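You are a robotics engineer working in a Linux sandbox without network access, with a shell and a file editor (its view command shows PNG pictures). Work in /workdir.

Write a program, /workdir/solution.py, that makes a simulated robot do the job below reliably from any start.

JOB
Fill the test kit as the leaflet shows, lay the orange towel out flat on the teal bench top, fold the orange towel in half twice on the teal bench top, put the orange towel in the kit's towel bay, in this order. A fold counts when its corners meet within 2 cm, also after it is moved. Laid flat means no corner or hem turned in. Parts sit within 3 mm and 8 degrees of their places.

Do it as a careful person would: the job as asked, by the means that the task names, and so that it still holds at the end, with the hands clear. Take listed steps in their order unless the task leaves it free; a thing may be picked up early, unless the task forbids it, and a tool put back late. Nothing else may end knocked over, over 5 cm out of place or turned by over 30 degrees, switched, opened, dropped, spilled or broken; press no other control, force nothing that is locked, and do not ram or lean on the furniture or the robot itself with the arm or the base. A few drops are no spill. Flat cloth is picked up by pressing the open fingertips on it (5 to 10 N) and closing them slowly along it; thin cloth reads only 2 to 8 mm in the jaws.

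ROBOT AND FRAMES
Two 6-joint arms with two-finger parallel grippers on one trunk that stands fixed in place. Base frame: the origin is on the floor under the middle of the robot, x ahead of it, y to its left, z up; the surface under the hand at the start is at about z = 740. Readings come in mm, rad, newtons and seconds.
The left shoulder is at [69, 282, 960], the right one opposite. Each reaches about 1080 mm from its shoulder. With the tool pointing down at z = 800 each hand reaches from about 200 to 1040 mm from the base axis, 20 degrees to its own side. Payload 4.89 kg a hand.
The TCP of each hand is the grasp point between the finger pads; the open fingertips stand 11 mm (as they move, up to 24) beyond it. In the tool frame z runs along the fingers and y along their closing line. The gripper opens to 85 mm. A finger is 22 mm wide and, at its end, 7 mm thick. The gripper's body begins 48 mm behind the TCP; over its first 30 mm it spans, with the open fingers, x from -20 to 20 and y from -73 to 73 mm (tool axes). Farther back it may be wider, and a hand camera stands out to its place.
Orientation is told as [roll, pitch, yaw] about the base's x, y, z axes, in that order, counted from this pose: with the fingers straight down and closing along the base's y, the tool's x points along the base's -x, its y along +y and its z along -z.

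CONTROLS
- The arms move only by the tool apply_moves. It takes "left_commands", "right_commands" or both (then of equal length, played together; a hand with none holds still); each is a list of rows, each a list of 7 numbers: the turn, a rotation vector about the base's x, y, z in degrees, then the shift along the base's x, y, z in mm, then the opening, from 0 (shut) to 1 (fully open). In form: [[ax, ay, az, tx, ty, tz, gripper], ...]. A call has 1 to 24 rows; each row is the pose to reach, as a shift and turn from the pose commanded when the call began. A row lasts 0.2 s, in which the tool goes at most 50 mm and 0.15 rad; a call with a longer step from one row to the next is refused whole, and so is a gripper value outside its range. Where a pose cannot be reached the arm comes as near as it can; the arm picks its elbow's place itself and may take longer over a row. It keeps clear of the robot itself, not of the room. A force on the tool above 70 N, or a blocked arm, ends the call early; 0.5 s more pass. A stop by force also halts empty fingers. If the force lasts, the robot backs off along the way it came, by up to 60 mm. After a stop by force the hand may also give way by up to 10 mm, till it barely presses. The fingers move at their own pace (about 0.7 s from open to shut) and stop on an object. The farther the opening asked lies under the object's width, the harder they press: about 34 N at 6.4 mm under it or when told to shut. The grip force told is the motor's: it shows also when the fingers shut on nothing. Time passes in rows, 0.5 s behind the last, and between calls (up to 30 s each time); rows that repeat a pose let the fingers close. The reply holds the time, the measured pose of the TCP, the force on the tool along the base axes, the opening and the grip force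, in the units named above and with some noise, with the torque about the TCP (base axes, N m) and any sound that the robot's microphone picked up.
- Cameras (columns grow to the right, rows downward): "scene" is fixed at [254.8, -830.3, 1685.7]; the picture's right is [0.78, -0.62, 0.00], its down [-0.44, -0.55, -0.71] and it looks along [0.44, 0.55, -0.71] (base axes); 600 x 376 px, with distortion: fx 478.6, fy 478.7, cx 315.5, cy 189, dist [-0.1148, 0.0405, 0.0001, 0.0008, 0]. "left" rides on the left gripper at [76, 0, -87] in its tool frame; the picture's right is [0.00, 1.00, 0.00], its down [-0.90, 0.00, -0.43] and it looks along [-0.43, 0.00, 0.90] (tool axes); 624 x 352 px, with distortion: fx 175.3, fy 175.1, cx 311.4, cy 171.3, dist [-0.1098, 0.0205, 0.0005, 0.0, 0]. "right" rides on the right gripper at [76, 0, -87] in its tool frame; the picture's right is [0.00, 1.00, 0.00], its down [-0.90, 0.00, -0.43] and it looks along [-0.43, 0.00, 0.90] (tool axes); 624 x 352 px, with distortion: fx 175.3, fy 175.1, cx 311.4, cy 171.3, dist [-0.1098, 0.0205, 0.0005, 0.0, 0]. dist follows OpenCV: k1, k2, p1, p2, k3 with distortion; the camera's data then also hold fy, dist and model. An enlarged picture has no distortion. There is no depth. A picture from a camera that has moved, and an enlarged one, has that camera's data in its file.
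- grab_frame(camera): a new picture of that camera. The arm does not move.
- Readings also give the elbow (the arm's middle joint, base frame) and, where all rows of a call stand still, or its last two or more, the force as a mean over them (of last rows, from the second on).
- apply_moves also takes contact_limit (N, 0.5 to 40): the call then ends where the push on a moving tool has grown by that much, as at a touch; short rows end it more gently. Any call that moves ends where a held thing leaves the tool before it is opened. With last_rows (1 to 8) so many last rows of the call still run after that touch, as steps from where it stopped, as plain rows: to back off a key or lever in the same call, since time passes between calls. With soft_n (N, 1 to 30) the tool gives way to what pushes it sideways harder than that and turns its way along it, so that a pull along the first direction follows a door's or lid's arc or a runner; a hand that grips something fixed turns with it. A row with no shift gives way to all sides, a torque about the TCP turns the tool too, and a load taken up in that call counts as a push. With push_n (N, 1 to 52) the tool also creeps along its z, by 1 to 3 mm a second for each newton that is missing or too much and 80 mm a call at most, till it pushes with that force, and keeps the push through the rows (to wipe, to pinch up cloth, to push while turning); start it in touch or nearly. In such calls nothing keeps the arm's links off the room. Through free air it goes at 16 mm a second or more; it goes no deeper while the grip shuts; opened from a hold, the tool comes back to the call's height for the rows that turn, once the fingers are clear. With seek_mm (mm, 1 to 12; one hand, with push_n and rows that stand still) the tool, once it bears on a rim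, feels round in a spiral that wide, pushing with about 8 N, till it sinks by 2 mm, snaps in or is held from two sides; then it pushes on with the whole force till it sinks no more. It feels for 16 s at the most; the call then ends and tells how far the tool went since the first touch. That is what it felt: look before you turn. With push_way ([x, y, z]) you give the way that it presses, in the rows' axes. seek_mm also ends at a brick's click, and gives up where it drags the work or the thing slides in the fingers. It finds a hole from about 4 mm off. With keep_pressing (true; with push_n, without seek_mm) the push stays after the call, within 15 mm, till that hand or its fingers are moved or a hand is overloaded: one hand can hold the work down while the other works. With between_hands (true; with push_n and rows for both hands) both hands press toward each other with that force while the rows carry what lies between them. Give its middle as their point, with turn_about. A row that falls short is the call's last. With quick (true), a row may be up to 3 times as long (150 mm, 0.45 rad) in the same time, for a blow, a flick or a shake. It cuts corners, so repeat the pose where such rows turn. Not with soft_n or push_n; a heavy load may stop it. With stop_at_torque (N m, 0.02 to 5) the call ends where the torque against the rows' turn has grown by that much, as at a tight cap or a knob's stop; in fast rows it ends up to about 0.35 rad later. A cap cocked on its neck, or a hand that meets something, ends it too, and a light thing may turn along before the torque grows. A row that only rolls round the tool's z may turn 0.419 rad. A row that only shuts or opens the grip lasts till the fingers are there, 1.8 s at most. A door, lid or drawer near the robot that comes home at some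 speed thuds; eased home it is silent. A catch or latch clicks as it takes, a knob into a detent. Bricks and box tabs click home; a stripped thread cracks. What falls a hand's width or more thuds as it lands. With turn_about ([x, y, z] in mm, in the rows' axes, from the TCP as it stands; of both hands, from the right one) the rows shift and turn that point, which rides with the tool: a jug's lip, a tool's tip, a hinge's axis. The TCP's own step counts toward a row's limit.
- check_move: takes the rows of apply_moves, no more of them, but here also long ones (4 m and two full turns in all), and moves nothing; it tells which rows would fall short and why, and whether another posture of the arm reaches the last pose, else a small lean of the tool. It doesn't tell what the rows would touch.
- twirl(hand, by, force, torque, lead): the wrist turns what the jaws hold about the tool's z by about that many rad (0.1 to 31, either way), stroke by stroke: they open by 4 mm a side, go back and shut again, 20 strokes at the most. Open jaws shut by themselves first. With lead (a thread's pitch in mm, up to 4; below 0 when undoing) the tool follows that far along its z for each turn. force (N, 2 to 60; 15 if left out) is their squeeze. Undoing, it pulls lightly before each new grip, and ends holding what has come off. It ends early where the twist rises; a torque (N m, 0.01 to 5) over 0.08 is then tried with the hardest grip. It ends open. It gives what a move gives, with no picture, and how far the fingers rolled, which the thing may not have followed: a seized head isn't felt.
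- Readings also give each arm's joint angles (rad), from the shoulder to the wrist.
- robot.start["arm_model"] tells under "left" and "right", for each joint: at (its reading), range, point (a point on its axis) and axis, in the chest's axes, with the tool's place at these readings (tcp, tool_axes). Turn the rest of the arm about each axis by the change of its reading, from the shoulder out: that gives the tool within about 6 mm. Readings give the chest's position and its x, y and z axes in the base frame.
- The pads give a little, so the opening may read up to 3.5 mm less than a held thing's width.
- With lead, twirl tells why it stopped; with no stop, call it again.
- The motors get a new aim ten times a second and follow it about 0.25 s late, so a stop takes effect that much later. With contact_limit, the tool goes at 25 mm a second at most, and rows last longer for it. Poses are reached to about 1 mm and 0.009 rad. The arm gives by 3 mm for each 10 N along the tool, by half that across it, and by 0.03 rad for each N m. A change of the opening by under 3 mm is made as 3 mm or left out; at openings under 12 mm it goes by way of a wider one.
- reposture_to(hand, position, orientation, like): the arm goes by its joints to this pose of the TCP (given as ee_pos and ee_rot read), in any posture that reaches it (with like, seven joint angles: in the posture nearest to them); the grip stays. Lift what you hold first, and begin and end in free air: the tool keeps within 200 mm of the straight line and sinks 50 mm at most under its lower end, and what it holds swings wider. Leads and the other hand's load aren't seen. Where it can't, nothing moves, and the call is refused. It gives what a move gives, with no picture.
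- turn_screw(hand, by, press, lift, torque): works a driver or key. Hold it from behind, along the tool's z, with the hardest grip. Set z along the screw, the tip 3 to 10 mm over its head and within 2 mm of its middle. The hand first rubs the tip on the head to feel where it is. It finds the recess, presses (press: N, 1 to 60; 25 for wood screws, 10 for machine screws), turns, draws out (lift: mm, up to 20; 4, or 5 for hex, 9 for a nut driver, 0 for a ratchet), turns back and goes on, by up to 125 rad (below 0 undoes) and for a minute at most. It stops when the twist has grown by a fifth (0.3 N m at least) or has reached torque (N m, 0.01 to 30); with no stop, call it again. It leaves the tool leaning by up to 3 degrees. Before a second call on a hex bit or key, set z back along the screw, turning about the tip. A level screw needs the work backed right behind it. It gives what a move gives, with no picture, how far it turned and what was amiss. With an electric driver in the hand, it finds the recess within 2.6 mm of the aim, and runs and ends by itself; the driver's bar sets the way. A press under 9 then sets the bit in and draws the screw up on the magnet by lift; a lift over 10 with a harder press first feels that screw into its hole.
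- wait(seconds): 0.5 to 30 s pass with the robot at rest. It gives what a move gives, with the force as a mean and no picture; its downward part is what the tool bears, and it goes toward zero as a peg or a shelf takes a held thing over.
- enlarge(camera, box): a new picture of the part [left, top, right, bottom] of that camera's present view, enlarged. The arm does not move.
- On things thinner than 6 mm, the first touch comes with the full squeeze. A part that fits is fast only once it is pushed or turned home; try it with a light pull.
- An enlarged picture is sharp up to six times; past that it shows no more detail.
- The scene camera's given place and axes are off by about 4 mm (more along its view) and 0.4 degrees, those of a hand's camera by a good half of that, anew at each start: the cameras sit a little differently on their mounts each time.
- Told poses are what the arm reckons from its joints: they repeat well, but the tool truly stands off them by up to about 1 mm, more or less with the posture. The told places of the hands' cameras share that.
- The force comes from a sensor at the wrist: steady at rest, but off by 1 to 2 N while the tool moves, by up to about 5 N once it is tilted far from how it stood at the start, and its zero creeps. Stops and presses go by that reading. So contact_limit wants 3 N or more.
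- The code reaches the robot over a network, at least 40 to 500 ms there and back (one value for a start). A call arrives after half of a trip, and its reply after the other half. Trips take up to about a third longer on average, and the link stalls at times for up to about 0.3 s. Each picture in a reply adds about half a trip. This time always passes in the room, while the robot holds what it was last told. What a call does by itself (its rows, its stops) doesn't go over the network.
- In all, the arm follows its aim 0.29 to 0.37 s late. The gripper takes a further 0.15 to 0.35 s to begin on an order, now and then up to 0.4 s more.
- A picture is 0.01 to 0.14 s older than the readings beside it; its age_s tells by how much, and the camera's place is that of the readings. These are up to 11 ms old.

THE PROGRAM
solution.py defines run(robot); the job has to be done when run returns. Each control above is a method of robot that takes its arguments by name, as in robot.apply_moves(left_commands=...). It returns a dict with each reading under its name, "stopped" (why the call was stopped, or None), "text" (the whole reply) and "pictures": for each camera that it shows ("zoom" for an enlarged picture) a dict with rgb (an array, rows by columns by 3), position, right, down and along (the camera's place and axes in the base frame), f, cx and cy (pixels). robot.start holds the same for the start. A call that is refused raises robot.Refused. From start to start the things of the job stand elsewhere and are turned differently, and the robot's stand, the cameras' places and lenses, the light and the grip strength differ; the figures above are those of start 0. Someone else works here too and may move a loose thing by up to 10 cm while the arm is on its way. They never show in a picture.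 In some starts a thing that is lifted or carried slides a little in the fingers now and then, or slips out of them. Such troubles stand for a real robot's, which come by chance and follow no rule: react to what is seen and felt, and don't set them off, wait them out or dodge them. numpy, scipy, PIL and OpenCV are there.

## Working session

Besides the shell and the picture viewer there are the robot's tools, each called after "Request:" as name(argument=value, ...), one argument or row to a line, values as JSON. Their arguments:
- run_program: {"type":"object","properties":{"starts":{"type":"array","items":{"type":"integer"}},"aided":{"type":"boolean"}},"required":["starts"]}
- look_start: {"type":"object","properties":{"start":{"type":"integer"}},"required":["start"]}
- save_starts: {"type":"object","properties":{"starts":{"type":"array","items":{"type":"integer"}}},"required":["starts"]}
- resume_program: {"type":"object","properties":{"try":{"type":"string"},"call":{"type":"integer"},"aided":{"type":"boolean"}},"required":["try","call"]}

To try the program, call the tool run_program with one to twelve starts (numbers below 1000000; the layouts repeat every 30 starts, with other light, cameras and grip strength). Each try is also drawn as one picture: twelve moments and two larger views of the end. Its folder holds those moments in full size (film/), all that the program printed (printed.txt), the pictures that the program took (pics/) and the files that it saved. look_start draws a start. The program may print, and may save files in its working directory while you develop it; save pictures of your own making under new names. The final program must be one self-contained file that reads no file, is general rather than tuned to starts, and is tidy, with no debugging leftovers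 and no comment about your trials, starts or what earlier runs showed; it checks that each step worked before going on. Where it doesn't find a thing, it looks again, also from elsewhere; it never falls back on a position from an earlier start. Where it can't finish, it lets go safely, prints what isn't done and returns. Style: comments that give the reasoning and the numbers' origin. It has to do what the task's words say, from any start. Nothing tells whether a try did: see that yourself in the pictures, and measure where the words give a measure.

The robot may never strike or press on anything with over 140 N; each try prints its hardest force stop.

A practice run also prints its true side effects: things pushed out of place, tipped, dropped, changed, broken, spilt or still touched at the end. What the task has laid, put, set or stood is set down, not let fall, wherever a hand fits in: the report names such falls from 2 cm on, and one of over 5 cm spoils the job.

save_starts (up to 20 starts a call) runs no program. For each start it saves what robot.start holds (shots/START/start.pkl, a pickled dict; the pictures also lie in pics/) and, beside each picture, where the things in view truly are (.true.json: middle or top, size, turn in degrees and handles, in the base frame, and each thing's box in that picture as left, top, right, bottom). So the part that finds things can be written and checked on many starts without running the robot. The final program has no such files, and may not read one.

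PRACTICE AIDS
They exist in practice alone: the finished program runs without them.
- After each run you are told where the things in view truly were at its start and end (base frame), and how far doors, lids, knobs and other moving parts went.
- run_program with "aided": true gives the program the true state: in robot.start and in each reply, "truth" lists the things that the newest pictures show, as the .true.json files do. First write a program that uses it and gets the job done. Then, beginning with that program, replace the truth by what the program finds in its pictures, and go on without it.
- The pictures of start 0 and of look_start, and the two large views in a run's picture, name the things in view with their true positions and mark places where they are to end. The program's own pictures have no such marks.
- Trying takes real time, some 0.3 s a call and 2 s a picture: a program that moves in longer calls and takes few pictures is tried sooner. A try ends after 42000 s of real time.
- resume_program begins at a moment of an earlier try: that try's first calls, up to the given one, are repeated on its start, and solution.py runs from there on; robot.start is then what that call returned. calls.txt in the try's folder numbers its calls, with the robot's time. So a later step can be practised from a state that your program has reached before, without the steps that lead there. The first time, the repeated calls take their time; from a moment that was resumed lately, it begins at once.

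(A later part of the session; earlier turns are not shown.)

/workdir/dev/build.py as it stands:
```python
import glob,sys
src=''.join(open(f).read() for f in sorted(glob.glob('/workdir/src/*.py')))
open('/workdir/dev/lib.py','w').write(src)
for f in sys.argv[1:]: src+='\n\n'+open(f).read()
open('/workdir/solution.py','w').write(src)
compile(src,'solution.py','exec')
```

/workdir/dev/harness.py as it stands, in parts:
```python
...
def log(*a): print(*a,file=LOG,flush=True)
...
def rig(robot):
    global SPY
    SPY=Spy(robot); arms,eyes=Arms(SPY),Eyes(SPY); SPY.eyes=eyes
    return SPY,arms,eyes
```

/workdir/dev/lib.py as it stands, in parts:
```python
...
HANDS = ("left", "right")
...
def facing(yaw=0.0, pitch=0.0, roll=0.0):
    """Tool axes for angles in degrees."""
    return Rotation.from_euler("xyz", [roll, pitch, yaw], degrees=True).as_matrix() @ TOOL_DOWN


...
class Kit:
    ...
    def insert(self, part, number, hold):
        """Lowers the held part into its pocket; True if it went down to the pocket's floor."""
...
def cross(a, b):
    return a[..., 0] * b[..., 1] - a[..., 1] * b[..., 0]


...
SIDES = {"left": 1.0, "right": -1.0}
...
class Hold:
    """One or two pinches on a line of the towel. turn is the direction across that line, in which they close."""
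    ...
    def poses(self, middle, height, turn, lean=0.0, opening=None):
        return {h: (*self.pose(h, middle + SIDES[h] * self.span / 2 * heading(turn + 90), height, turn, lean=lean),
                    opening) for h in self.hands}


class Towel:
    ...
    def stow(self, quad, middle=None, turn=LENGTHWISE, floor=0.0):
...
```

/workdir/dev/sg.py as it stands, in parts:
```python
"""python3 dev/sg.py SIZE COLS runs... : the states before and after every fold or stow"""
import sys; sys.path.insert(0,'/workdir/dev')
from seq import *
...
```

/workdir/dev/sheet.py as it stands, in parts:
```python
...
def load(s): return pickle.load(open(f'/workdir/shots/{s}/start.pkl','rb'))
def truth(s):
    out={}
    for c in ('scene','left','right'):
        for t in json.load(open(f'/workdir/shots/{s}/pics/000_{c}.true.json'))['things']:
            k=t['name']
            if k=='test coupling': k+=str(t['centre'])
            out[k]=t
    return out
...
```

View /workdir/runs/019_start31/film.png

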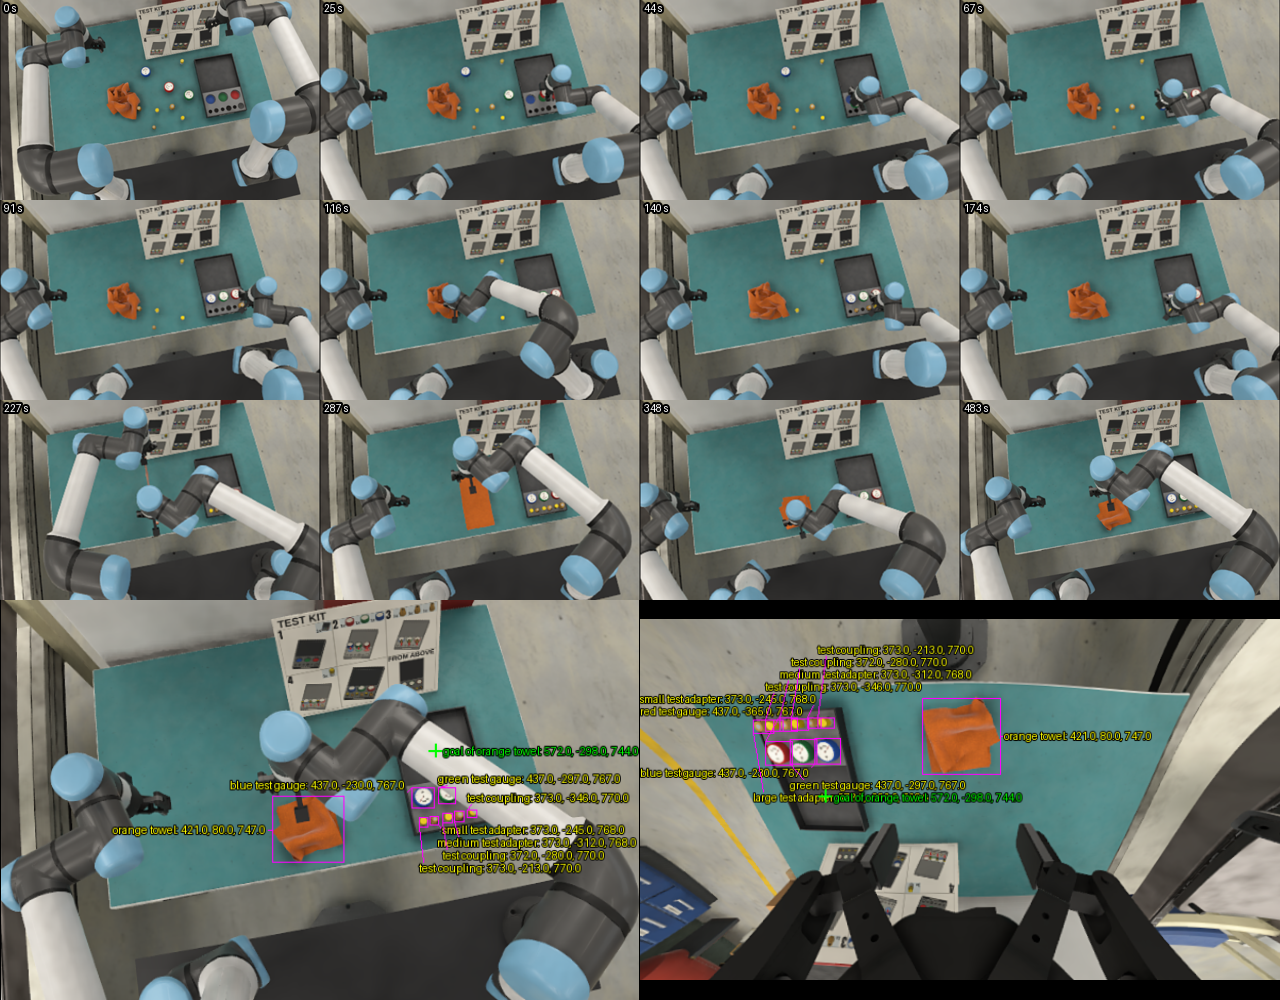

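```bash
cd /workdir
cat dev/x7.py; cat dev/mock2.py; python3 - <<'E'
import pickle,numpy as np
s=pickle.load(open('/workdir/shots/0/start.pkl','rb'))
print(s['arm_model'])
E
grep -h -m3 -i "check\|short" runs/014_start*/printed.txt | head -10; ls runs/014*
```

```text
def run(robot):
    global TOUCH,PRESS,LEAN,WIPE,FOLD_PINCH,FOLD2_PINCH,STOW
    TOUCH=(0,30,6); PRESS=4; LEAN,WIPE=25,10; FOLD_PINCH=50; FOLD2_PINCH=54; STOW=(37.5,54)
    spy,real,eyes=rig(robot)
    real.move(left=(np.array([450,330,1050.]),facing(),None),right=(np.array([570,0,1080.]),facing(),None))
    class Fake(Arms):
        def __init__(s): s.aim=dict(real.aim); s.opening=dict(real.opening); s.rows=[]; s.limit=999
        def position(s,h): return s.aim[h][0]
        def axes(s,h): return s.aim[h][1]
        def width(s,h): return 2.3
        def move(s,step=0,options=None,**goals):
            goals={h:g if isinstance(g,list) else [g] for h,g in goals.items()}
            for leg in zip(*goals.values()):
                old=dict(s.aim)
                for h,g in zip(goals,leg): s.aim[h]=tuple(o if n is None else n for o,n in zip(s.aim[h],g))
                if options and 'contact_limit' in options:
                    if np.linalg.norm(s.aim['left'][0]-s.aim['right'][0])>s.limit: break
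                    continue
                if not s.rows or max(np.linalg.norm(s.aim[h][0]-s.rows[-1][h][0]) for h in HANDS)>19: s.rows.append(dict(s.aim))
    def check(name,T):
        rows=T.arms.rows[:24]
        cmd={h+'_commands':[[*Rotation.from_matrix(r[h][1]@real.aim[h][1].T).as_rotvec(degrees=True).tolist(),*(r[h][0]-real.aim[h][0]).tolist(),0.3] for r in rows] for h in HANDS}
        try: t=robot.check_move(**cmd)['text']
        except robot.Refused as e: t='REF '+str(e)
        if 'every row' not in t:
            print(name,t[:110],len(rows)); log(name,t); log([(i+1,[r[h][0].round().tolist() for h in HANDS]) for i,r in enumerate(rows)])
    Towel.peek=lambda s,t:None
    for bx,by in ((750,30),(600,30),(600,-120),(750,-120)):
        class K: case=Case((bx-213.5,by-325),0)
        def fresh(limit=999):
            T=Towel(Fake(),None,K); T.front=bx-345; T.arms.limit=limit; return T
        f=bx-345
        def hold(mid,turn,span): return Hold({h:np.array(mid)+SIDES[h]*span/2*heading(turn+90) for h in HANDS},turn,{h:60 for h in HANDS})
        for mid,turn,span,limit in (((f+180,by+250),-100,170,200),((f+180,by+250),-116,150,160),((f+180,by+320),-90,195,270),((f+180,280),-90,268,268),((f+180,-100),-90,268,268),((f+90,100),0,268,268),((f+200,100),60,268,268),((f+200,200),45,160,268)):
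            for way in (1,-1):
                H=hold(mid,turn,span)
                if H.room()<10: log('no room',bx,by,mid,turn); continue
                T=fresh(limit); T.spread(H,way*heading(turn)); post=at(T.last_seen+(15,0),1080); T.travel({h:(post if h=='right' else T.parked(h,post[1]),facing(),85) for h in HANDS}); check(f'{bx,by} spread {mid} {turn} {span} {way}',T)
        class Q:
            def __init__(q,c,w,h,a=0):
                q.outward=np.array([heading(a-90*k) for k in range(4)]); q.middles=np.array(c)+q.outward*np.array([w,h,w,h])[:,None]/2; q.lengths=np.array([h,w,h,w])
        for y in (-10,180):
            for a in (0,20,-20):
                T=fresh(); T.first_fold(Q((f+182,y),300,300,a)); check(f'{bx,by} fold1 {y} {a}',T)
        y=T.last_seen[1]
        T=fresh(); T.second_fold(Q((f+182,y),300,150)); check(f'{bx,by} fold2',T); c=T.last_seen
        T=fresh(); T.crease=np.array([-1.,0]); T.stow(Q(c,150,150)); check(f'{bx,by} stow',T)
    print('done')
"""kinematic mock: python3 dev/mock.py  (runs solution.py in /tmp/mock)"""
import os,sys,runpy,numpy as np,cv2,pickle
from scipy.spatial.transform import Rotation as R
D=np.diag([-1.,1,-1])
class Refused(Exception): pass
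class Mock:
    Refused=Refused
    def __init__(s,states,start=3):
        s.start=pickle.load(open(f'/workdir/shots/{start}/start.pkl','rb')); s.t=0; s.states=states; s.k=0
        s.p={h:np.array(s.start[h+'_ee_pos'],float) for h in('left','right')}; s.a={h:D.copy() for h in s.p}; s.w={h:85. for h in s.p}; s.held=False
    def rep(s,st=None):
        r={'t':round(s.t,1),'stopped':st,'text':''}
        for h in s.p:
            r[h+'_ee_pos']=s.p[h].round(1).tolist(); r[h+'_ee_rot']=R.from_matrix(s.a[h]@D.T).as_euler('xyz').tolist(); r[h+'_force']=[0,0,0]; r[h+'_torque']=[0,0,0]
            r[h+'_grip_width']=max(s.w[h],6.0); r[h+'_grip_force']=30 if s.w[h]<3 else 0
        return r
    def apply_moves(s,**k):
        st=None; n=set()
        for h in s.p:
            rows=k.get(h+'_commands')
            if rows is None: continue
            rows=np.array(rows,float); n.add(len(rows)); assert 1<=len(rows)<=24 and len(n)==1 and np.isfinite(rows).all()
            prev=np.zeros(7)
            for r in rows:
                turn=(R.from_rotvec(r[:3],degrees=True)*R.from_rotvec(prev[:3],degrees=True).inv()).magnitude(); d=np.linalg.norm(r[3:6]-prev[3:6])
                if d>50 or turn>(0.419 if d==0 else 0.15): raise Refused(f'{h} {d} {turn}')
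                prev=r
            if 'contact_limit' in k and len(rows)>8: prev=rows[5]; st='force'
            s.p[h]=s.p[h]+prev[3:6]; s.a[h]=R.from_rotvec(prev[:3],degrees=True).as_matrix()@s.a[h]; s.w[h]=prev[6]*85
            if 'push_n' in k: s.p[h][2]=764
            if s.p[h][2]<750: print('LOW',h,s.p[h])
        held=min(s.w.values())<2
        pass
        if s.held and not held: s.k=min(s.k+1,len(s.states)-1)
        s.held=held; s.t+=0.2*n.pop()+0.7
        return s.rep(st)
    def wait(s,seconds): return s.rep()
    def enlarge(s,camera,box):
        A=s.a[camera]; o=s.p[camera]+A@[76,0,-87]; ax=np.array([[0,1,0],[-.903,0,-.43],[-.43,0,.903]])@A.T
        z=624/(box[2]-box[0]); f=175.3*z; cx=(311.4-box[0])*z; cy=(171.3-box[1])*z; H=int((box[3]-box[1])*z)
        u,v=np.meshgrid(np.arange(624),np.arange(H)); rays=np.stack([(u-cx)/f,(v-cy)/f,np.ones(u.shape)],-1)@ax
        P=(o+rays*((742-o[2])/np.minimum(rays[...,2],-1e-3))[...,None])[...,:2].astype(np.float32)
        world=np.full((1600,1400,3),120,np.uint8); world[800-710:800+470,306:1090]=(78,130,128)
        poly=np.array(s.states[s.k],float); cv2.fillPoly(world,[(poly+(0,800)).astype(np.int32)],(205,100,30))
        im=cv2.remap(world,P[...,0],P[...,1]+800,cv2.INTER_LINEAR)
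        tr=[{'name':'orange towel','own_corners':np.c_[poly[[0]*4],[741]*4].tolist(),'lies_open':1,'top_z':742}]
        return {'truth':tr,'pictures':{'zoom':dict(rgb=im,position=o,right=ax[0],down=ax[1],along=ax[2],f=f,cx=cx,cy=cy)}}
STATES=[[(340,-17),(640,-17),(640,131),(340,131)][:4]]*int(os.environ.get('ONE',1))+[[(360,-17),(510,-17),(510,131),(360,131)]]*9
os.makedirs('/tmp/mock',exist_ok=True); os.chdir('/tmp/mock')
for start in map(int,sys.argv[1:] or [3]):
    g=runpy.run_path('/workdir/solution.py'); g=g['run'].__globals__
    def cal(self,*a,**k): self.case=g['Case']((536.5,-445),0)
    g['Kit'].calibrate=cal; g['Kit'].fill=cal; g['Kit'].locate_case=cal; g['Kit'].check=lambda s:None
    m=Mock(STATES,start); g['run'](m); print('mock time',round(m.t),'state',m.k)
    if os.path.exists('log.txt'): os.system('grep -A14 Traceback log.txt')
{'left': {'at': [-0.06859, 0.39951, 0.0, 1.46538, 1.86506, 1.57184, -0.06946], 'range': [[-2.96706, 2.96706], [-1.65806, 1.95477], [0.0, 0.0], [0.03491, 2.86234], [-1.15192, 4.76475], [-2.96706, 2.96706], [-3.05433, 3.05433]], 'point': [[60.0, 420.0, 0.0], [69.5, 282.3, 0.0], [69.5, 282.3, 0.0], [225.4, 424.3, 391.5], [599.7, 450.0, 277.9], [608.4, 323.3, 277.9], [708.2, 330.3, 177.9]], 'axis': [[0.0, 0.0, -1.0], [-0.0685, 0.9977, 0.0], [0.0, 0.0, 0.0], [-0.0685, 0.9977, 0.0], [0.0685, -0.9977, 0.0], [0.9977, 0.0685, 0.0003], [-0.0002, -0.0011, 1.0]], 'slides': [False, False, False, False, False, False, False], 'tcp': [708.2, 330.4, 35.9], 'tool_axes': [[-1.0, 0.0009, -0.0002], [0.0009, 1.0, 0.0011], [0.0002, 0.0011, -1.0]]}, 'right': {'at': [0.05114, 0.24696, 0.0, 1.46171, 1.70903, 1.5708, 0.05096], 'range': [[-2.96706, 2.96706], [-1.65806, 1.95477], [0.0, 0.0], [0.03491, 2.86234], [-1.15192, 4.76475], [-2.96706, 2.96706], [-3.05433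, 3.05433]], 'point': [[60.0, -420.0, 0.0], [52.9, -282.2, 0.0], [52.9, -282.2, 0.0], [163.4, -407.7, 412.1], [551.2, -387.8, 358.2], [544.7, -261.0, 358.2], [644.6, -255.9, 258.2]], 'axis': [[0.0, 0.0, 1.0], [-0.0511, 0.9987, 0.0], [0.0, 0.0, 0.0], [-0.0511, 0.9987, 0.0], [0.0511, -0.9987, 0.0], [-0.9987, -0.0511, -0.0002], [0.0002, 0.0001, -1.0]], 'slides': [False, False, False, False, False, False, False], 'tcp': [644.6, -255.9, 116.2], 'tool_axes': [[-1.0, -0.0001, -0.0002], [-0.0001, 1.0, 0.0001], [0.0002, 0.0001, -1.0]]}}
runs/014_start0:
calls.txt
film
film.png
log.txt
pics
printed.txt
solution.py

runs/014_start1:
calls.txt
film
film.png
log.txt
pics
printed.txt
solution.py

runs/014_start2:
calls.txt
film
film.png
log.txt
pics
printed.txt
solution.py

runs/014_start3:
calls.txt
film
film.png
log.txt
pics
printed.txt
solution.py
```

View /workdir/start0/pics/000_scene.png

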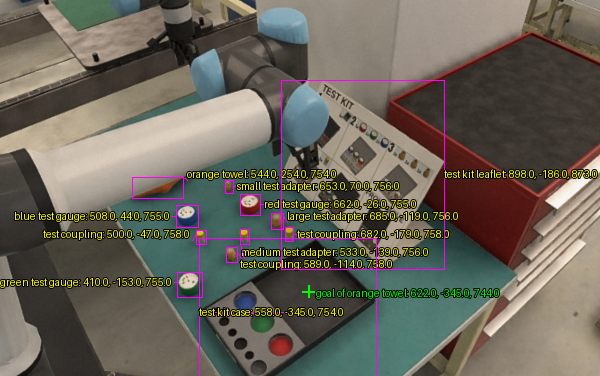

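```bash
cd /workdir; cat > dev/x10.py <<'E'
def run(robot):
    spy,real,eyes=rig(robot)
    def check(stations):
        hs=list(stations[0])
        cmd={h+'_commands':[[*Rotation.from_matrix(r[h][1]@real.aim[h][1].T).as_rotvec(degrees=True).tolist(),*(r[h][0]-real.aim[h][0]).tolist(),0.5] for r in stations] for h in hs}
        try: t=robot.check_move(**cmd)['text']
        except robot.Refused as e: t='REF '+str(e)
        log(t)
        return '.' if 'every row' in t else 'X'
    for mode in ('two','two-same','one+90','one-90'):
        for f in (255,305,405):
            out=[]
            for y in (-60,60,180):
                s=''
                for lean in (30,45,60,75):
                    if mode.startswith('two'):
                        H=Hold({h:np.array([f-12,y+60*SIDES[h]]) for h in HANDS},0,{h:50 for h in HANDS})
                        if mode=='two-same': H.wrists['left']=90
                        P=lambda *a,**k:H.poses(*a,**k)
                    else:
                        H=Hold({'right':np.array([f-12,y])},0,{'right':50}); H.wrists['right']=90 if mode=='one+90' else -90
                        P=lambda *a,**k:{**H.poses(*a,**k),'left':(np.array([450,480,1050.]),facing(),None)}
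                    m=H.middle
                    log(mode,f,y,lean)
                    s+=check([P(m+(150,0),160,0),P(m+(40,0),80,0,-lean),P(m-(30,0),10,0,-lean),P(m-(10,0),-15,0,-lean),P(m,5,0,-lean),P(m+(130,0),140,0,-lean/2),P(m+(275,0),20,0,15)])
                out.append(s)
            print(mode,f,*out)
E
python3 dev/build.py dev/harness.py dev/x10.py
```

```text
(no output)
```

Request:
resume_program(
  try="017_start31",
  call=171,
  aided=true,
)

```text
start 31: the program ran to its end; ended at 305 s after 144 calls; force stops 0; side effects: none; picture: runs/020_start31/film.png
truly, at the start (base frame, mm): blue test gauge middle [652.0, 85.0, 755.0], turned 90.0 degrees; green test gauge middle [481.0, -119.0, 755.0], turned 121.0 degrees; red test gauge middle [544.0, -23.0, 755.0], turned -175.0 degrees; small test adapter middle [346.0, 92.0, 756.0], turned -11.0 degrees; test coupling middle [366.0, -61.0, 758.0], turned 129.0 degrees; medium test adapter middle [457.0, 152.0, 756.0], turned -38.0 degrees; test coupling middle [673.0, -120.0, 758.0], turned 51.0 degrees; large test adapter middle [436.0, -20.0, 756.0], turned -87.0 degrees; test coupling middle [429.0, 61.0, 758.0], turned 89.0 degrees; orange towel middle [522.0, 233.0, 755.0], its own corners [[570.0, 243.0, 741.0], [613.0, 189.0, 746.0], [436.0, 221.0, 741.0], [513.0, 322.0, 744.0]], 30% lying open; teal bench top top [650.0, 30.0, 740.0], turned -90.0 degrees; kit's towel bay top [572.0, -295.0, 744.0], turned -90.0 degrees; test kit leaflet middle [830.0, -134.0, 873.0], turned -88.0 degrees; test kit case middle [508.0, -295.0, 754.0], turned -90.0 degrees
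truly, at the end (base frame, mm): blue test gauge middle [437.0, -230.0, 767.0], turned -91.0 degrees; green test gauge middle [437.0, -297.0, 767.0], turned -89.0 degrees; red test gauge middle [437.0, -365.0, 767.0], turned -93.0 degrees; small test adapter middle [373.0, -245.0, 768.0], turned 25.0 degrees; test coupling middle [373.0, -346.0, 770.0], turned 129.0 degrees; medium test adapter middle [373.0, -312.0, 768.0], turned -39.0 degrees; test coupling middle [372.0, -280.0, 770.0], turned 49.0 degrees; large test adapter middle [373.0, -380.0, 768.0], turned -89.0 degrees; test coupling middle [373.0, -213.0, 770.0], turned 89.0 degrees; orange towel middle [489.0, 60.0, 743.0], its own corners [[639.0, 128.0, 741.0], [342.0, 128.0, 741.0], [338.0, 131.0, 747.0], [634.0, 131.0, 742.0]], 50% lying open; teal bench top top [650.0, 30.0, 740.0], turned -90.0 degrees; kit's towel bay top [572.0, -298.0, 744.0], turned -90.0 degrees
two 255 XXXX XXXX XXXX
two 305 XXXX XXXX XXXX
two 405 .XXX .XXX XXXX
two-same 255 XXXX XXXX XXXX
two-same 305 XXXX XXXX XXXX
two-same 405 .XXX .XXX XXXX
one+90 255 XXXX XXXX XXXX
one+90 305 XXXX XXXX XXXX
one+90 405 ..XX ..XX ..XX
one-90 255 XXXX XXXX XXXX
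one-90 305 XXXX XXXX XXXX
one-90 405 ..XX ..XX .XXX
```

```bash
cd /workdir; grep -A1 -E "^(one\+90|two) (305|405) 60" runs/020_start31/log.txt | cut -c1-700
```

```text
two 305 60 30
left hand would fall short: row 3 (row 3: the arm would meet the robot's body; short by 9.0 mm and 0.0 rad; another posture of the arm reaches the last pose)
--
two 305 60 45
left hand would fall short: row 3, 4, 5 (row 3: the arm would meet the robot's body; short by 34.0 mm and 0.0 rad; another posture of the arm reaches the last pose)
--
two 305 60 60
left hand would fall short: row 3, 4, 5 (row 3: the arm would meet the robot's body; short by 76.0 mm and 0.0 rad; another posture of the arm reaches the last pose)
--
two 305 60 75
left hand would fall short: row 2, 3, 4, 5 (row 2: the arm would meet the robot's body; short by 24.0 mm and 0.192 rad; another posture of the arm reaches the last pose)
--
two 405 60 30
every row is in reach
two 405 60 45
left hand would fall short: row 4 (row 4: the arm would meet the robot's body; short by 7.0 mm and 0.0 rad; another posture of the arm reaches the last pose)
two 405 60 60
left hand would fall short: row 3, 4, 5 (row 3: the arm would meet the robot's body; short by 84.0 mm and 0.0 rad; another posture of the arm reaches the last pose)
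--
two 405 60 75
left hand would fall short: row 2, 3, 4, 5, 6 (row 2: the arm would meet the robot's body; short by 25.0 mm and 0.209 rad; another posture of the arm reaches the last pose)
--
one+90 305 60 30
right hand would fall short: row 3 (row 3: the arm would meet the robot's body; short by 11.0 mm and 0.0 rad; another posture of the arm reaches the last pose)
one+90 305 60 45
right hand would fall short: row 3, 4, 5 (row 3: the arm would meet the robot's body; short by 34.0 mm and 0.0 rad; another posture of the arm reaches the last pose)
one+90 305 60 60
right hand would fall short: row 3, 4, 5 (row 3: the arm would meet the robot's body; short by 50.0 mm and 0.0 rad; another posture of the arm reaches the last pose)
one+90 305 60 75
right hand would fall short: row 2, 3, 4, 5, 6 (row 2: the arm would meet the robot's body; short by 17.0 mm and 0.14 rad; another posture of the arm reaches the last pose)
--
one+90 405 60 30
every row is in reach
one+90 405 60 45
every row is in reach
one+90 405 60 60
right hand would fall short: row 3, 4, 5 (row 3: the arm would meet the robot's body; short by 60.0 mm and 0.0 rad; another posture of the arm reaches the last pose)
one+90 405 60 75
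right hand would fall short: row 2, 3, 4, 5, 6 (row 2: the arm would meet the robot's body; short by 20.0 mm and 0.175 rad; another posture of the arm reaches the last pose)
```

```bash
cd /workdir
cat dev/sheet.py | head -30; python3 - <<'E'
import cv2,numpy as np,json,pickle
ims=[]
for s in (1,2,5,7,9,12,16,22):
    d=pickle.load(open(f'/workdir/shots/{s}/start.pkl','rb'))
    im=cv2.resize(d['pictures']['scene']['rgb'][...,::-1].copy(),(480,300)); cv2.putText(im,str(s),(5,20),0,0.7,(0,255,255),2); ims.append(im)
for s in (1,2,5,7):
    d=pickle.load(open(f'/workdir/shots/{s}/start.pkl','rb'))
    im=cv2.resize(d['pictures']['left']['rgb'][...,::-1].copy(),(480,300)); cv2.putText(im,str(s),(5,20),0,0.7,(0,255,255),2); ims.append(im)
cv2.imwrite('/workdir/out/a.png',np.vstack([np.hstack(ims[i:i+3]) for i in range(0,12,3)]))
E
```

```text
import pickle, json, numpy as np, cv2, sys
from PIL import Image
def load(s): return pickle.load(open(f'/workdir/shots/{s}/start.pkl','rb'))
def truth(s):
    out={}
    for c in ('scene','left','right'):
        for t in json.load(open(f'/workdir/shots/{s}/pics/000_{c}.true.json'))['things']:
            k=t['name']
            if k=='test coupling': k+=str(t['centre'])
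            out[k]=t
    return out
if __name__=='__main__':
    for g in range(3):
        ims=[]
        for s in range(g*10,g*10+10):
            im=load(s)['pictures']['scene']['rgb'].copy()
            cv2.putText(im,str(s),(5,25),0,0.8,(255,255,0),2)
            ims.append(cv2.resize(im,(600,376)))
        ims+= [np.zeros_like(ims[0])]*2
        Image.fromarray(np.vstack([np.hstack(ims[i*3:i*3+3]) for i in range(4)])).save(f'/workdir/out/sheet{g}.png')
    for s in range(30):
        t=truth(s); d=load(s)
        print(s, 'L',d['left_ee_pos'],'R',d['right_ee_pos'], 'cam',d['pictures']['scene']['position'], d['pictures']['scene']['f'], d['pictures']['left']['f'])
        for k in ['teal bench top','test kit case',"kit's towel bay",'test kit leaflet','orange towel']:
            if k in t: print('    ',k,{a:b for a,b in t[k].items() if a not in('name','box','tilt')})
        print('    ',[ (k[:8],v['centre'][:2],v['size'][0]) for k,v in t.items() if 'gauge' in k or 'adapt' in k or 'coupl' in k], [k for k in t if not any(w in k for w in ('gauge','adapt','coupl','towel','kit','bench'))])
```

View /workdir/out/a.png

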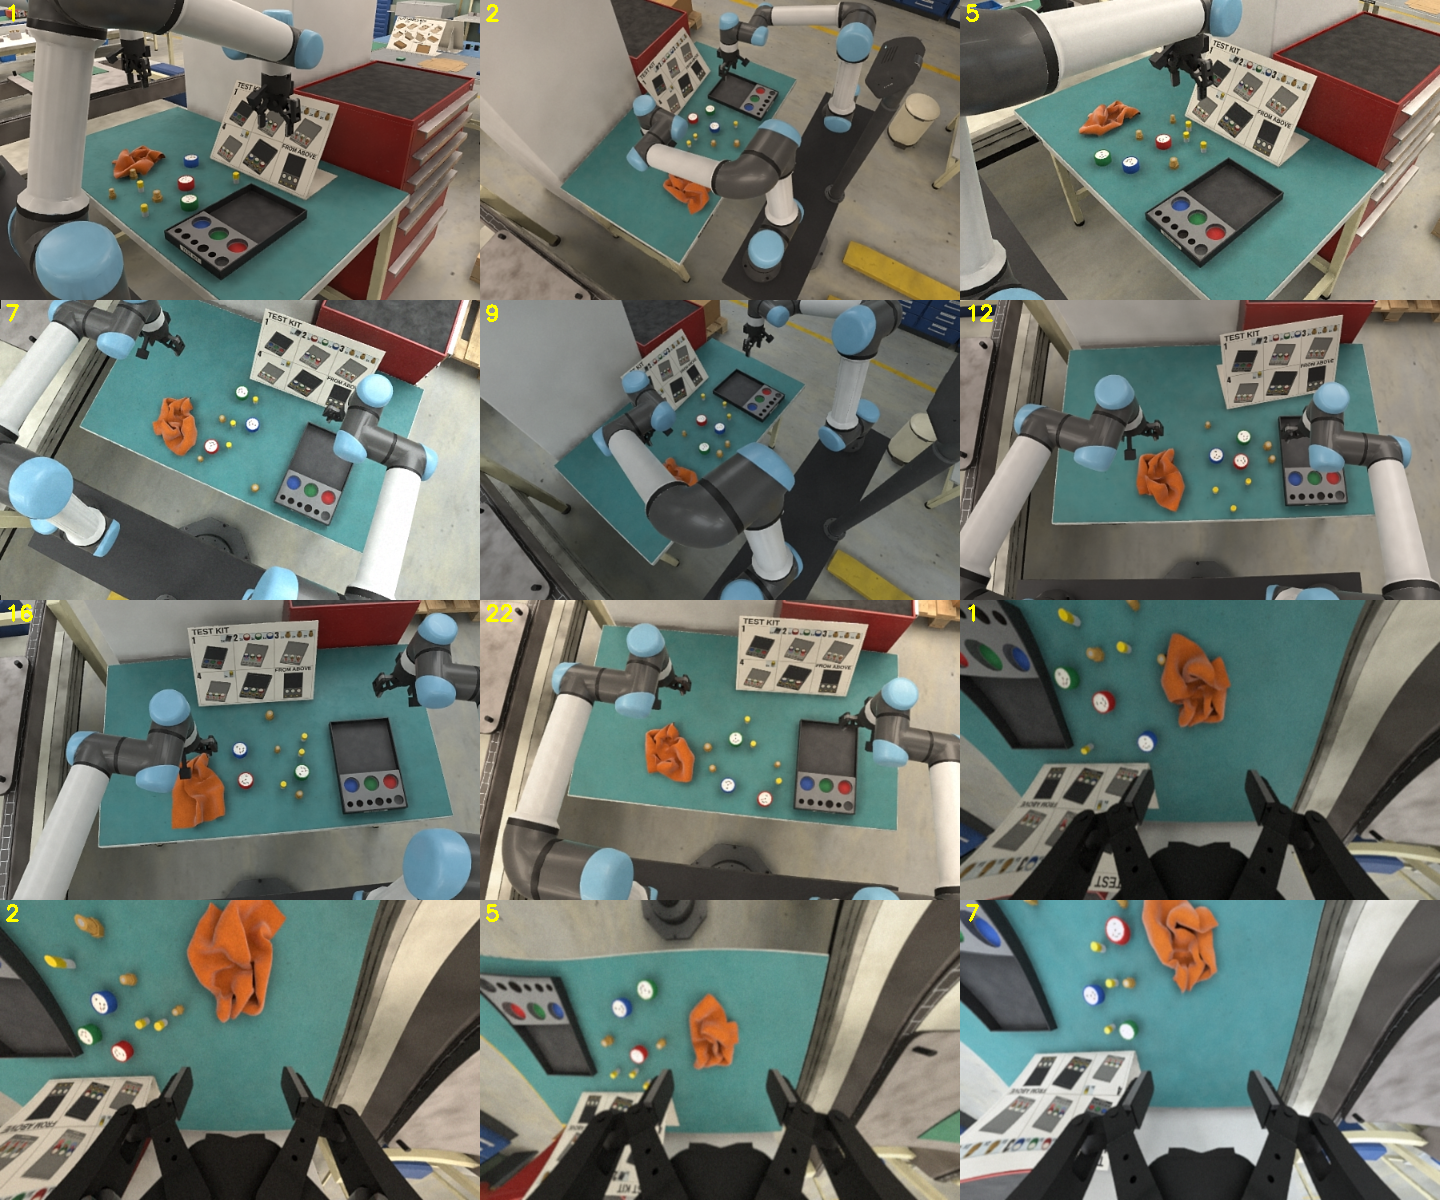

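```bash
cd /workdir; cat > dev/t11.py <<'E'
import sys; sys.path.insert(0,'/workdir/dev')
from sheet import *
rows=[]
def proj(c,P):
    A=np.array([c['right'],c['down'],c['along']]); L=(P-np.array(c['position']))@A.T
    x,y=L[...,0]/L[...,2],L[...,1]/L[...,2]; r=x*x+y*y; k=c['dist']; d=1+k[0]*r+k[1]*r*r
    return np.stack([x*d*c['f']+c['cx'],y*d*c['f']+c['cy']],-1).astype(np.float32)
info=[]
for s in range(30):
    d=load(s); b=truth(s)['teal bench top']; b=np.array(b.get('top',b.get('centre')))
    for cam in ('left','scene'):
        c=d['pictures'][cam]; p=np.array(c['position'])-[b[0],b[1]+590,0]
        info.append((s,cam,p,c,b))
sel=[i for i in info if i[1]=='left']; sel.sort(key=lambda i:np.arctan2(i[2][2]-740,200-i[2][1]))
sel=sel[::3]+[i for i in info if i[1]=='scene' and i[0] in (2,9,12,16,22,7)]
out=[]
for z in (740,800,860):
    rows=[]
    for s,cam,p,c,b in sel:
        ys=np.arange(-40,460,1.0); xs=np.linspace(-120,0,40)
        P=np.stack(np.broadcast_arrays(xs[:,None]+b[0],ys[None]+b[1]+590,z),-1)
        u=proj(c,P); im=cv2.remap(c['rgb'][...,::-1].copy(),u[...,0],u[...,1],cv2.INTER_LINEAR)
        cv2.putText(im,f'{s}{cam[0]} {p[1]:.0f},{p[2]:.0f}',(2,14),0,0.4,(0,255,255),1); rows.append(im)
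    im=np.vstack(rows)
    for y in range(0,460,100): cv2.line(im,(y+40,0),(y+40,8),(0,0,255),1); cv2.line(im,(y+40,im.shape[0]-8),(y+40,im.shape[0]),(0,0,255),1)
    out.append(im)
cv2.imwrite('/workdir/out/a.png',np.hstack(out))
E
python3 dev/t11.py
```

```text
(no output)
```

View /workdir/out/a.png

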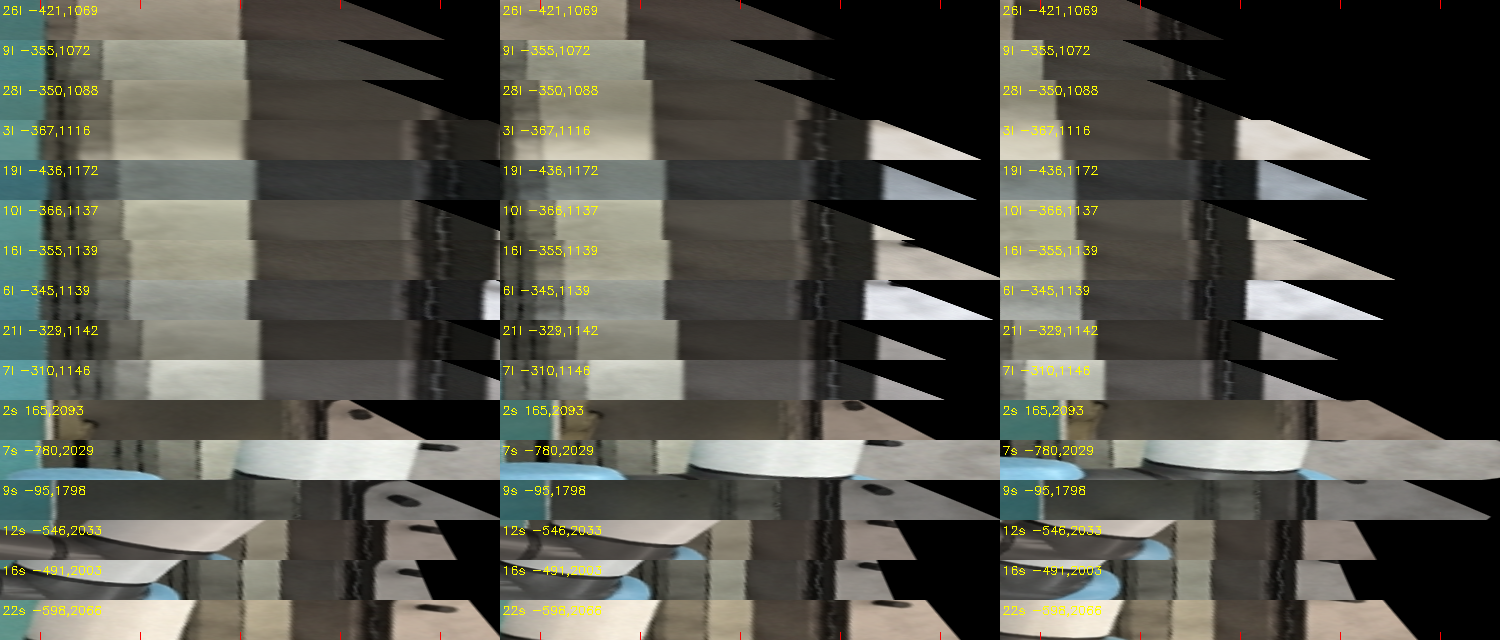

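```bash
cd /workdir
cat > dev/kin.py <<'E'
import numpy as np
def links(hand,tcp,z):
    s=1 if hand=='left' else -1; B=np.array([60,420*s,960.]); W=tcp-242*z; d=(W-B)[:2]; r=np.linalg.norm(d)
    az=np.arctan2(d[1],d[0])+s*np.arcsin(134/r); e=np.array([np.cos(az),np.sin(az),0]); a=np.array([-np.sin(az),np.cos(az),0])
    u=np.cross(z,a); sing=np.linalg.norm(u); u/=sing
    if u@e<0: u=-u
    P=W-100*u; q=np.array([(P-B)@e,P[2]-960]); 
    return dict(W=W,P=P,P1=P+127*s*a,spare=815-np.linalg.norm(q),sing=np.degrees(np.arcsin(sing)))
if __name__=='__main__':
    import sys; sys.path.insert(0,'/workdir/dev')
    from sheet import truth
    L=sorted({tuple(truth(s)['teal bench top'].get('top',truth(s)['teal bench top'].get('centre'))[:2]) for s in range(30)})
    print([ (l,sum(tuple(truth(s)['teal bench top'].get('top',truth(s)['teal bench top'].get('centre'))[:2])==l for s in range(30))) for l in L])
    Z=lambda l:np.array([0,-np.sin(np.radians(l)),-np.cos(np.radians(l))])
    for bx,by in L:
        bay=np.array([bx-78,by-325,0.]); out=[]
        for dy,h,l in ((-45,110,45),(-45,110,60),(0,60,45),(55,30,45),(55,15,30),(55,15,20),(55,15,0)):
            out.append(round(links('left',bay+[0,dy,744+h]-24*Z(l),Z(l))['spare']))
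        g=links('left',np.array([bx-345+170,by+590+15,725])-24*Z(45),Z(45)); e=np.array([0,by+590,0])
        print(bx,by,out,'| grasp',(g['W']-e)[1:].round(),(g['P']-e)[1:].round(),(g['P1']-e)[1:].round(),round(g['sing']))
E
python3 dev/kin.py
```

```text
[((600.0, -70.0), 1), ((600.0, -20.0), 1), ((650.0, -70.0), 3), ((650.0, -20.0), 2), ((650.0, 30.0), 1), ((700.0, -120.0), 2), ((700.0, -70.0), 1), ((700.0, -20.0), 3), ((700.0, 30.0), 3), ((750.0, -120.0), 2), ((750.0, -70.0), 4), ((750.0, -20.0), 3), ((750.0, 30.0), 4)]
600.0 -70.0 [91, 108, 130, 174, 141, 109, 33] | grasp [203. 913.] [139. 977.] [210. 977.] 67
600.0 -20.0 [134, 150, 171, 214, 182, 151, 76] | grasp [203. 913.] [138. 978.] [203. 978.] 69
650.0 -70.0 [63, 79, 100, 142, 110, 80, 6] | grasp [203. 913.] [142. 975.] [221. 975.] 64
650.0 -20.0 [104, 120, 140, 181, 149, 120, 47] | grasp [203. 913.] [140. 976.] [213. 976.] 66
650.0 30.0 [144, 160, 179, 219, 187, 158, 88] | grasp [203. 913.] [139. 978.] [207. 978.] 68
700.0 -120.0 [-8, 7, 28, 71, 39, 9, -64] | grasp [203. 913.] [147. 970.] [239. 970.] 59
700.0 -70.0 [32, 48, 68, 109, 78, 48, -23] | grasp [203. 913.] [144. 972.] [231. 972.] 61
700.0 -20.0 [72, 87, 107, 146, 115, 87, 17] | grasp [203. 913.] [142. 974.] [223. 974.] 63
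700.0 30.0 [110, 126, 144, 182, 152, 124, 56] | grasp [203. 913.] [140. 976.] [216. 976.] 65
750.0 -120.0 [-39, -24, -4, 37, 6, -23, -94] | grasp [203. 913.] [149. 967.] [247. 967.] 57
750.0 -70.0 [0, 15, 35, 74, 44, 15, -54] | grasp [203. 913.] [146. 970.] [239. 970.] 59
750.0 -20.0 [38, 53, 72, 110, 80, 52, -15] | grasp [203. 913.] [144. 972.] [231. 972.] 61
750.0 30.0 [75, 90, 107, 143, 114, 88, 22] | grasp [203. 913.] [142. 974.] [224. 974.] 63
```

```bash
cd /workdir; grep -n -E "^share|_fold|observe|pic" runs/017_start31/log.txt | sed -n '/observe/,$p' | cut -c1-200 | head -50; sed -n 145,175p runs/017_start31/calls.txt | cut -c1-140; grep -A22 "^first_fold Q" runs/017_start31/log.txt | cut -c1-220
```

```text
215:observe 
217:  #122 pic32 left [[568, 239, 741], [617, 191, 745], [409, 122, 741], [445, 315, 743]] open 0.38 top 783.0
218:observe -> Shape
219:share 0.369 sides [158. 113. 263. 259.] blunt [ 8.6  4.6  0.7 56.3] ragged 30.0 front 305 [([406.0, 107.0], 97, 3.5), ([403.0, 131.0], 133, 1.0), ([445.0, 321.0], 87, 3.8), ([589.0, 306.0], 112, 2
229:  #129 pic33 right [[636, 97, 872], [397, 57, 812], [374, 77, 1038], [592, 77, 1042]] open 0.12 top 1073.0
233:  #132 pic34 right [[661, 90, 741], [377, 40, 741], [376, 245, 744], [591, 244, 747]] open 0.62 top 779.0
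236:observe 
238:  #136 pic35 right [[659, 102, 741], [372, 59, 741], [384, 284, 753], [587, 284, 741]] open 0.71 top 773.0
239:observe -> Shape
240:share 0.682 sides [246. 306. 231. 222.] blunt [ 6.9 19.7 11.4  7.5] ragged 19.3 front 307 [([373.0, 58.0], 96, 1.8), ([369.0, 306.0], 82, 3.7), ([393.0, 303.0], 152, 0.8), ([583.0, 313.0], 102, 2.
250:  #143 pic36 right [[637, 67, 1025], [340, 70, 1021], [347, 67, 809], [631, 73, 799]] open 0.07 top 1057.0
254:  #146 pic37 right [[634, -107, 741], [341, -109, 741], [343, 137, 754], [632, 144, 741]] open 0.88 top 764.0
257:observe 
259:  #150 pic38 right [[635, -161, 741], [342, -163, 741], [342, 121, 754], [633, 131, 741]] open 0.99 top 754.0
260:observe -> Shape
261:share 0.954 sides [289. 295. 294. 292.] blunt [0.6 6.4 1.7 6.3] ragged 3.4 front 305 [([343.0, -162.0], 92, 1.3), ([340.0, 127.0], 97, 2.4), ([631.0, 129.0], 90, 1.7), ([634.0, -161.0], 96, 2.1)]
272:observe 
274:  #160 pic39 right [[651, -171, 741], [356, -177, 741], [344, 118, 746], [640, 123, 741]] open 1.0 top 746.0
275:observe -> Shape
276:share 0.961 sides [289. 292. 298. 293.] blunt [0.2 1.  1.7 3.2] ragged 2.2 front 305 [([357.0, -176.0], 91, 1.3), ([344.0, 120.0], 84, 2.4), ([639.0, 122.0], 86, 2.3), ([649.0, -169.0], 85, 1.0)]
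278:first_fold Quad 
286:  #166 pic40 right [[639, 249, 770], [342, 247, 769], [338, 257, 772], [634, 250, 771]] open 0.09 top 917.0
288:  #168 pic41 right [[639, 128, 741], [342, 128, 741], [338, 130, 747], [634, 130, 743]] open 0.49 top 767.0
291:first_fold -> True
292:observe 
294:  #172 pic42 right [[639, 128, 741], [342, 128, 741], [338, 131, 747], [634, 131, 742]] open 0.5 top 756.0
295:observe -> Shape
296:share 0.494 sides [146. 298. 150. 296.] blunt [2.7 0.5 0.5 2.8] ragged 2.7 front 306 [([340.0, -17.0], 90, 1.2), ([339.0, 132.0], 86, 2.0), ([637.0, 130.0], 90, 2.8), ([643.0, -16.0], 80, 2.5)]
297:  #173 pic43 right [[639, 128, 741], [342, 128, 741], [338, 131, 747], [634, 131, 742]] open 0.5 top 756.0
298:second_fold Quad 
306:  #179 pic44 right [[631, 81, 741], [611, 76, 741], [616, 131, 772], [636, 121, 768]] open 0.1 top 916.0
308:  #181 pic45 right [[538, 82, 741], [510, 61, 741], [479, 145, 741], [501, 124, 741]] open 0.29 top 772.0
311:second_fold -> True
312:observe 
314:  #185 pic46 right [[538, 82, 741], [510, 61, 741], [479, 145, 741], [501, 124, 741]] open 0.31 top 771.0
315:observe -> Shape
316:share 0.289 sides [199. 145. 151. 168.] blunt [24.8 27.8  3.7  2.7] ragged 26.2 front 305 [([355.0, -17.0], 99, 2.4), ([353.0, 133.0], 90, 1.3), ([476.0, 144.0], 103, 0.5), ([500.0, 119.0], 112, 0
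317:  #186 pic47 right [[538, 82, 741], [510, 61, 741], [479, 145, 741], [501, 124, 741]] open 0.31 top 771.0
326:  #192 pic48 right [[457, 103, 741], [438, 75, 741], [403, 155, 741], [382, 118, 790]] open 0.2 top 892.0
330:  #195 pic49 right [[516, -112, 741], [552, -127, 741], [474, -171, 748], [538, -217, 787]] open 0.28 top 789.0
334:observe 
336:  #199 pic50 right [[524, -118, 741], [558, -136, 741], [476, -171, 759], [537, -217, 771]] open 0.31 top 786.0
337:observe -> Shape
338:share 0.314 sides [175. 131. 199. 204.] blunt [30.8  7.1 12.1 23.7] ragged 20.5 front 305 [([526.0, -327.0], 112, 1.7), ([476.0, -164.0], 96, 2.0), ([525.0, -120.0], 89, 1.8), ([573.0, -119.0], 14
339:  #200 pic51 right [[524, -118, 741], [558, -136, 741], [476, -171, 759], [537, -217, 771]] open 0.31 top 786.0
145 233.5 s apply_moves
146 233.7 s enlarge
147 235.9 s apply_moves
148 237.5 s apply_moves
149 241.1 s apply_moves
150 241.2 s enlarge
151 244.0 s apply_moves
152 245.2 s apply_moves
153 247.3 s apply_moves
154 248.9 s apply_moves
155 251.7 s apply_moves
156 252.9 s apply_moves
157 255.0 s apply_moves
158 256.6 s apply_moves
159 259.4 s apply_moves
160 259.5 s enlarge
161 263.3 s apply_moves
162 264.5 s apply_moves
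163 270.7 s apply_moves
164 271.8 s apply_moves
165 276.2 s apply_moves
166 276.3 s enlarge
167 279.8 s apply_moves
168 279.9 s enlarge
169 281.7 s apply_moves
170 283.5 s apply_moves
171 287.1 s apply_moves
172 287.2 s enlarge
173 287.5 s enlarge
174 291.4 s apply_moves
175 292.5 s apply_moves
first_fold Quad 
pinch ({'left': [627.6, -23.7], 'right': [367.0, -28.2]}, -89, {'left': 0.0, 'right': 0.0}, {'left': 50.0, 'right': 50.0}) 2.0 
  #161 t263.3 r1503 n13 L[627.4, -23.9, 853.1] F[-0.6, 0.0, 0.2] w50.4 R[365.8, -28.6, 852.1] F[0.7, 0.2, -0.3] w50.4  
  #162 t264.5 r1508 n2 L[627.7, -24.2, 767.1] F[-0.6, 0.0, 0.4] w50.4 R[366.4, -28.0, 766.0] F[0.2, 0.3, 0.0] w50.4  
  #163 t270.7 r1577 n9 push_n=8 L[627.5, -23.5, 765.6] F[-0.2, -1.5, 7.8] w2.4 R[366.6, -28.1, 765.6] F[1.6, 1.0, 7.3] w2.4  
  #164 t271.8 r1597 n2 L[627.2, -23.6, 780.3] F[-0.2, 0.2, 0.2] w2.4 R[366.7, -28.7, 780.8] F[0.4, 0.0, -0.7] w2.4  
pinch -> True
  #165 t276.2 r1650 n18 L[617.9, 261.1, 924.0] F[-0.2, -0.1, 0.2] w2.4 R[356.8, 262.2, 924.2] F[0.6, 0.1, -0.6] w2.4  
  #166 pic40 right [[639, 249, 770], [342, 247, 769], [338, 257, 772], [634, 250, 771]] open 0.09 top 917.0
  #167 t279.8 r1701 n13 L[618.2, -9.1, 772.9] F[-0.3, 1.4, -0.6] w2.4 R[356.8, -9.0, 772.9] F[1.2, 0.4, -0.7] w2.4  
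  #168 pic41 right [[639, 128, 741], [342, 128, 741], [338, 130, 747], [634, 130, 743]] open 0.49 top 767.0
  #169 t281.7 r1727 n1 L[618.2, -8.9, 772.9] F[-0.4, 1.5, -0.5] w26.4 R[356.8, -8.8, 772.9] F[1.0, 0.2, -0.4] w26.4  
  #170 t283.5 r1738 n5 L[617.5, -39.0, 842.9] F[-0.1, 0.5, -1.5] w26.4 R[356.7, -38.9, 842.9] F[0.7, 0.4, -0.7] w26.4  
first_fold -> True
observe 
  #171 t287.1 r1750 n14 L[449.6, 391.3, 1049.9] F[-0.6, -0.7, 0.1] w85.1 R[502.3, 61.6, 1079.9] F[0.5, 0.3, -0.4] w85.1  
  #172 pic42 right [[639, 128, 741], [342, 128, 741], [338, 131, 747], [634, 131, 742]] open 0.5 top 756.0
observe -> Shape
share 0.494 sides [146. 298. 150. 296.] blunt [2.7 0.5 0.5 2.8] ragged 2.7 front 306 [([340.0, -17.0], 90, 1.2), ([339.0, 132.0], 86, 2.0), ([637.0, 130.0], 90, 2.8), ([643.0, -16.0], 80, 2.5)]
  #173 pic43 right [[639, 128, 741], [342, 128, 741], [338, 131, 747], [634, 131, 742]] open 0.5 top 756.0
second_fold Quad 
pinch ({'left': [488.3, 116.3], 'right': [488.9, 0.2]}, 0, {'left': 0.0, 'right': 0.0}, {'left': 54.0, 'right': 54.0}) 4.0 
  #174 t291.4 r1766 n15 L[487.9, 115.8, 853.5] F[-0.2, -0.3, 0.4] w53.9 R[488.3, 0.6, 854.0] F[0.4, 0.0, -0.5] w54.3  
```

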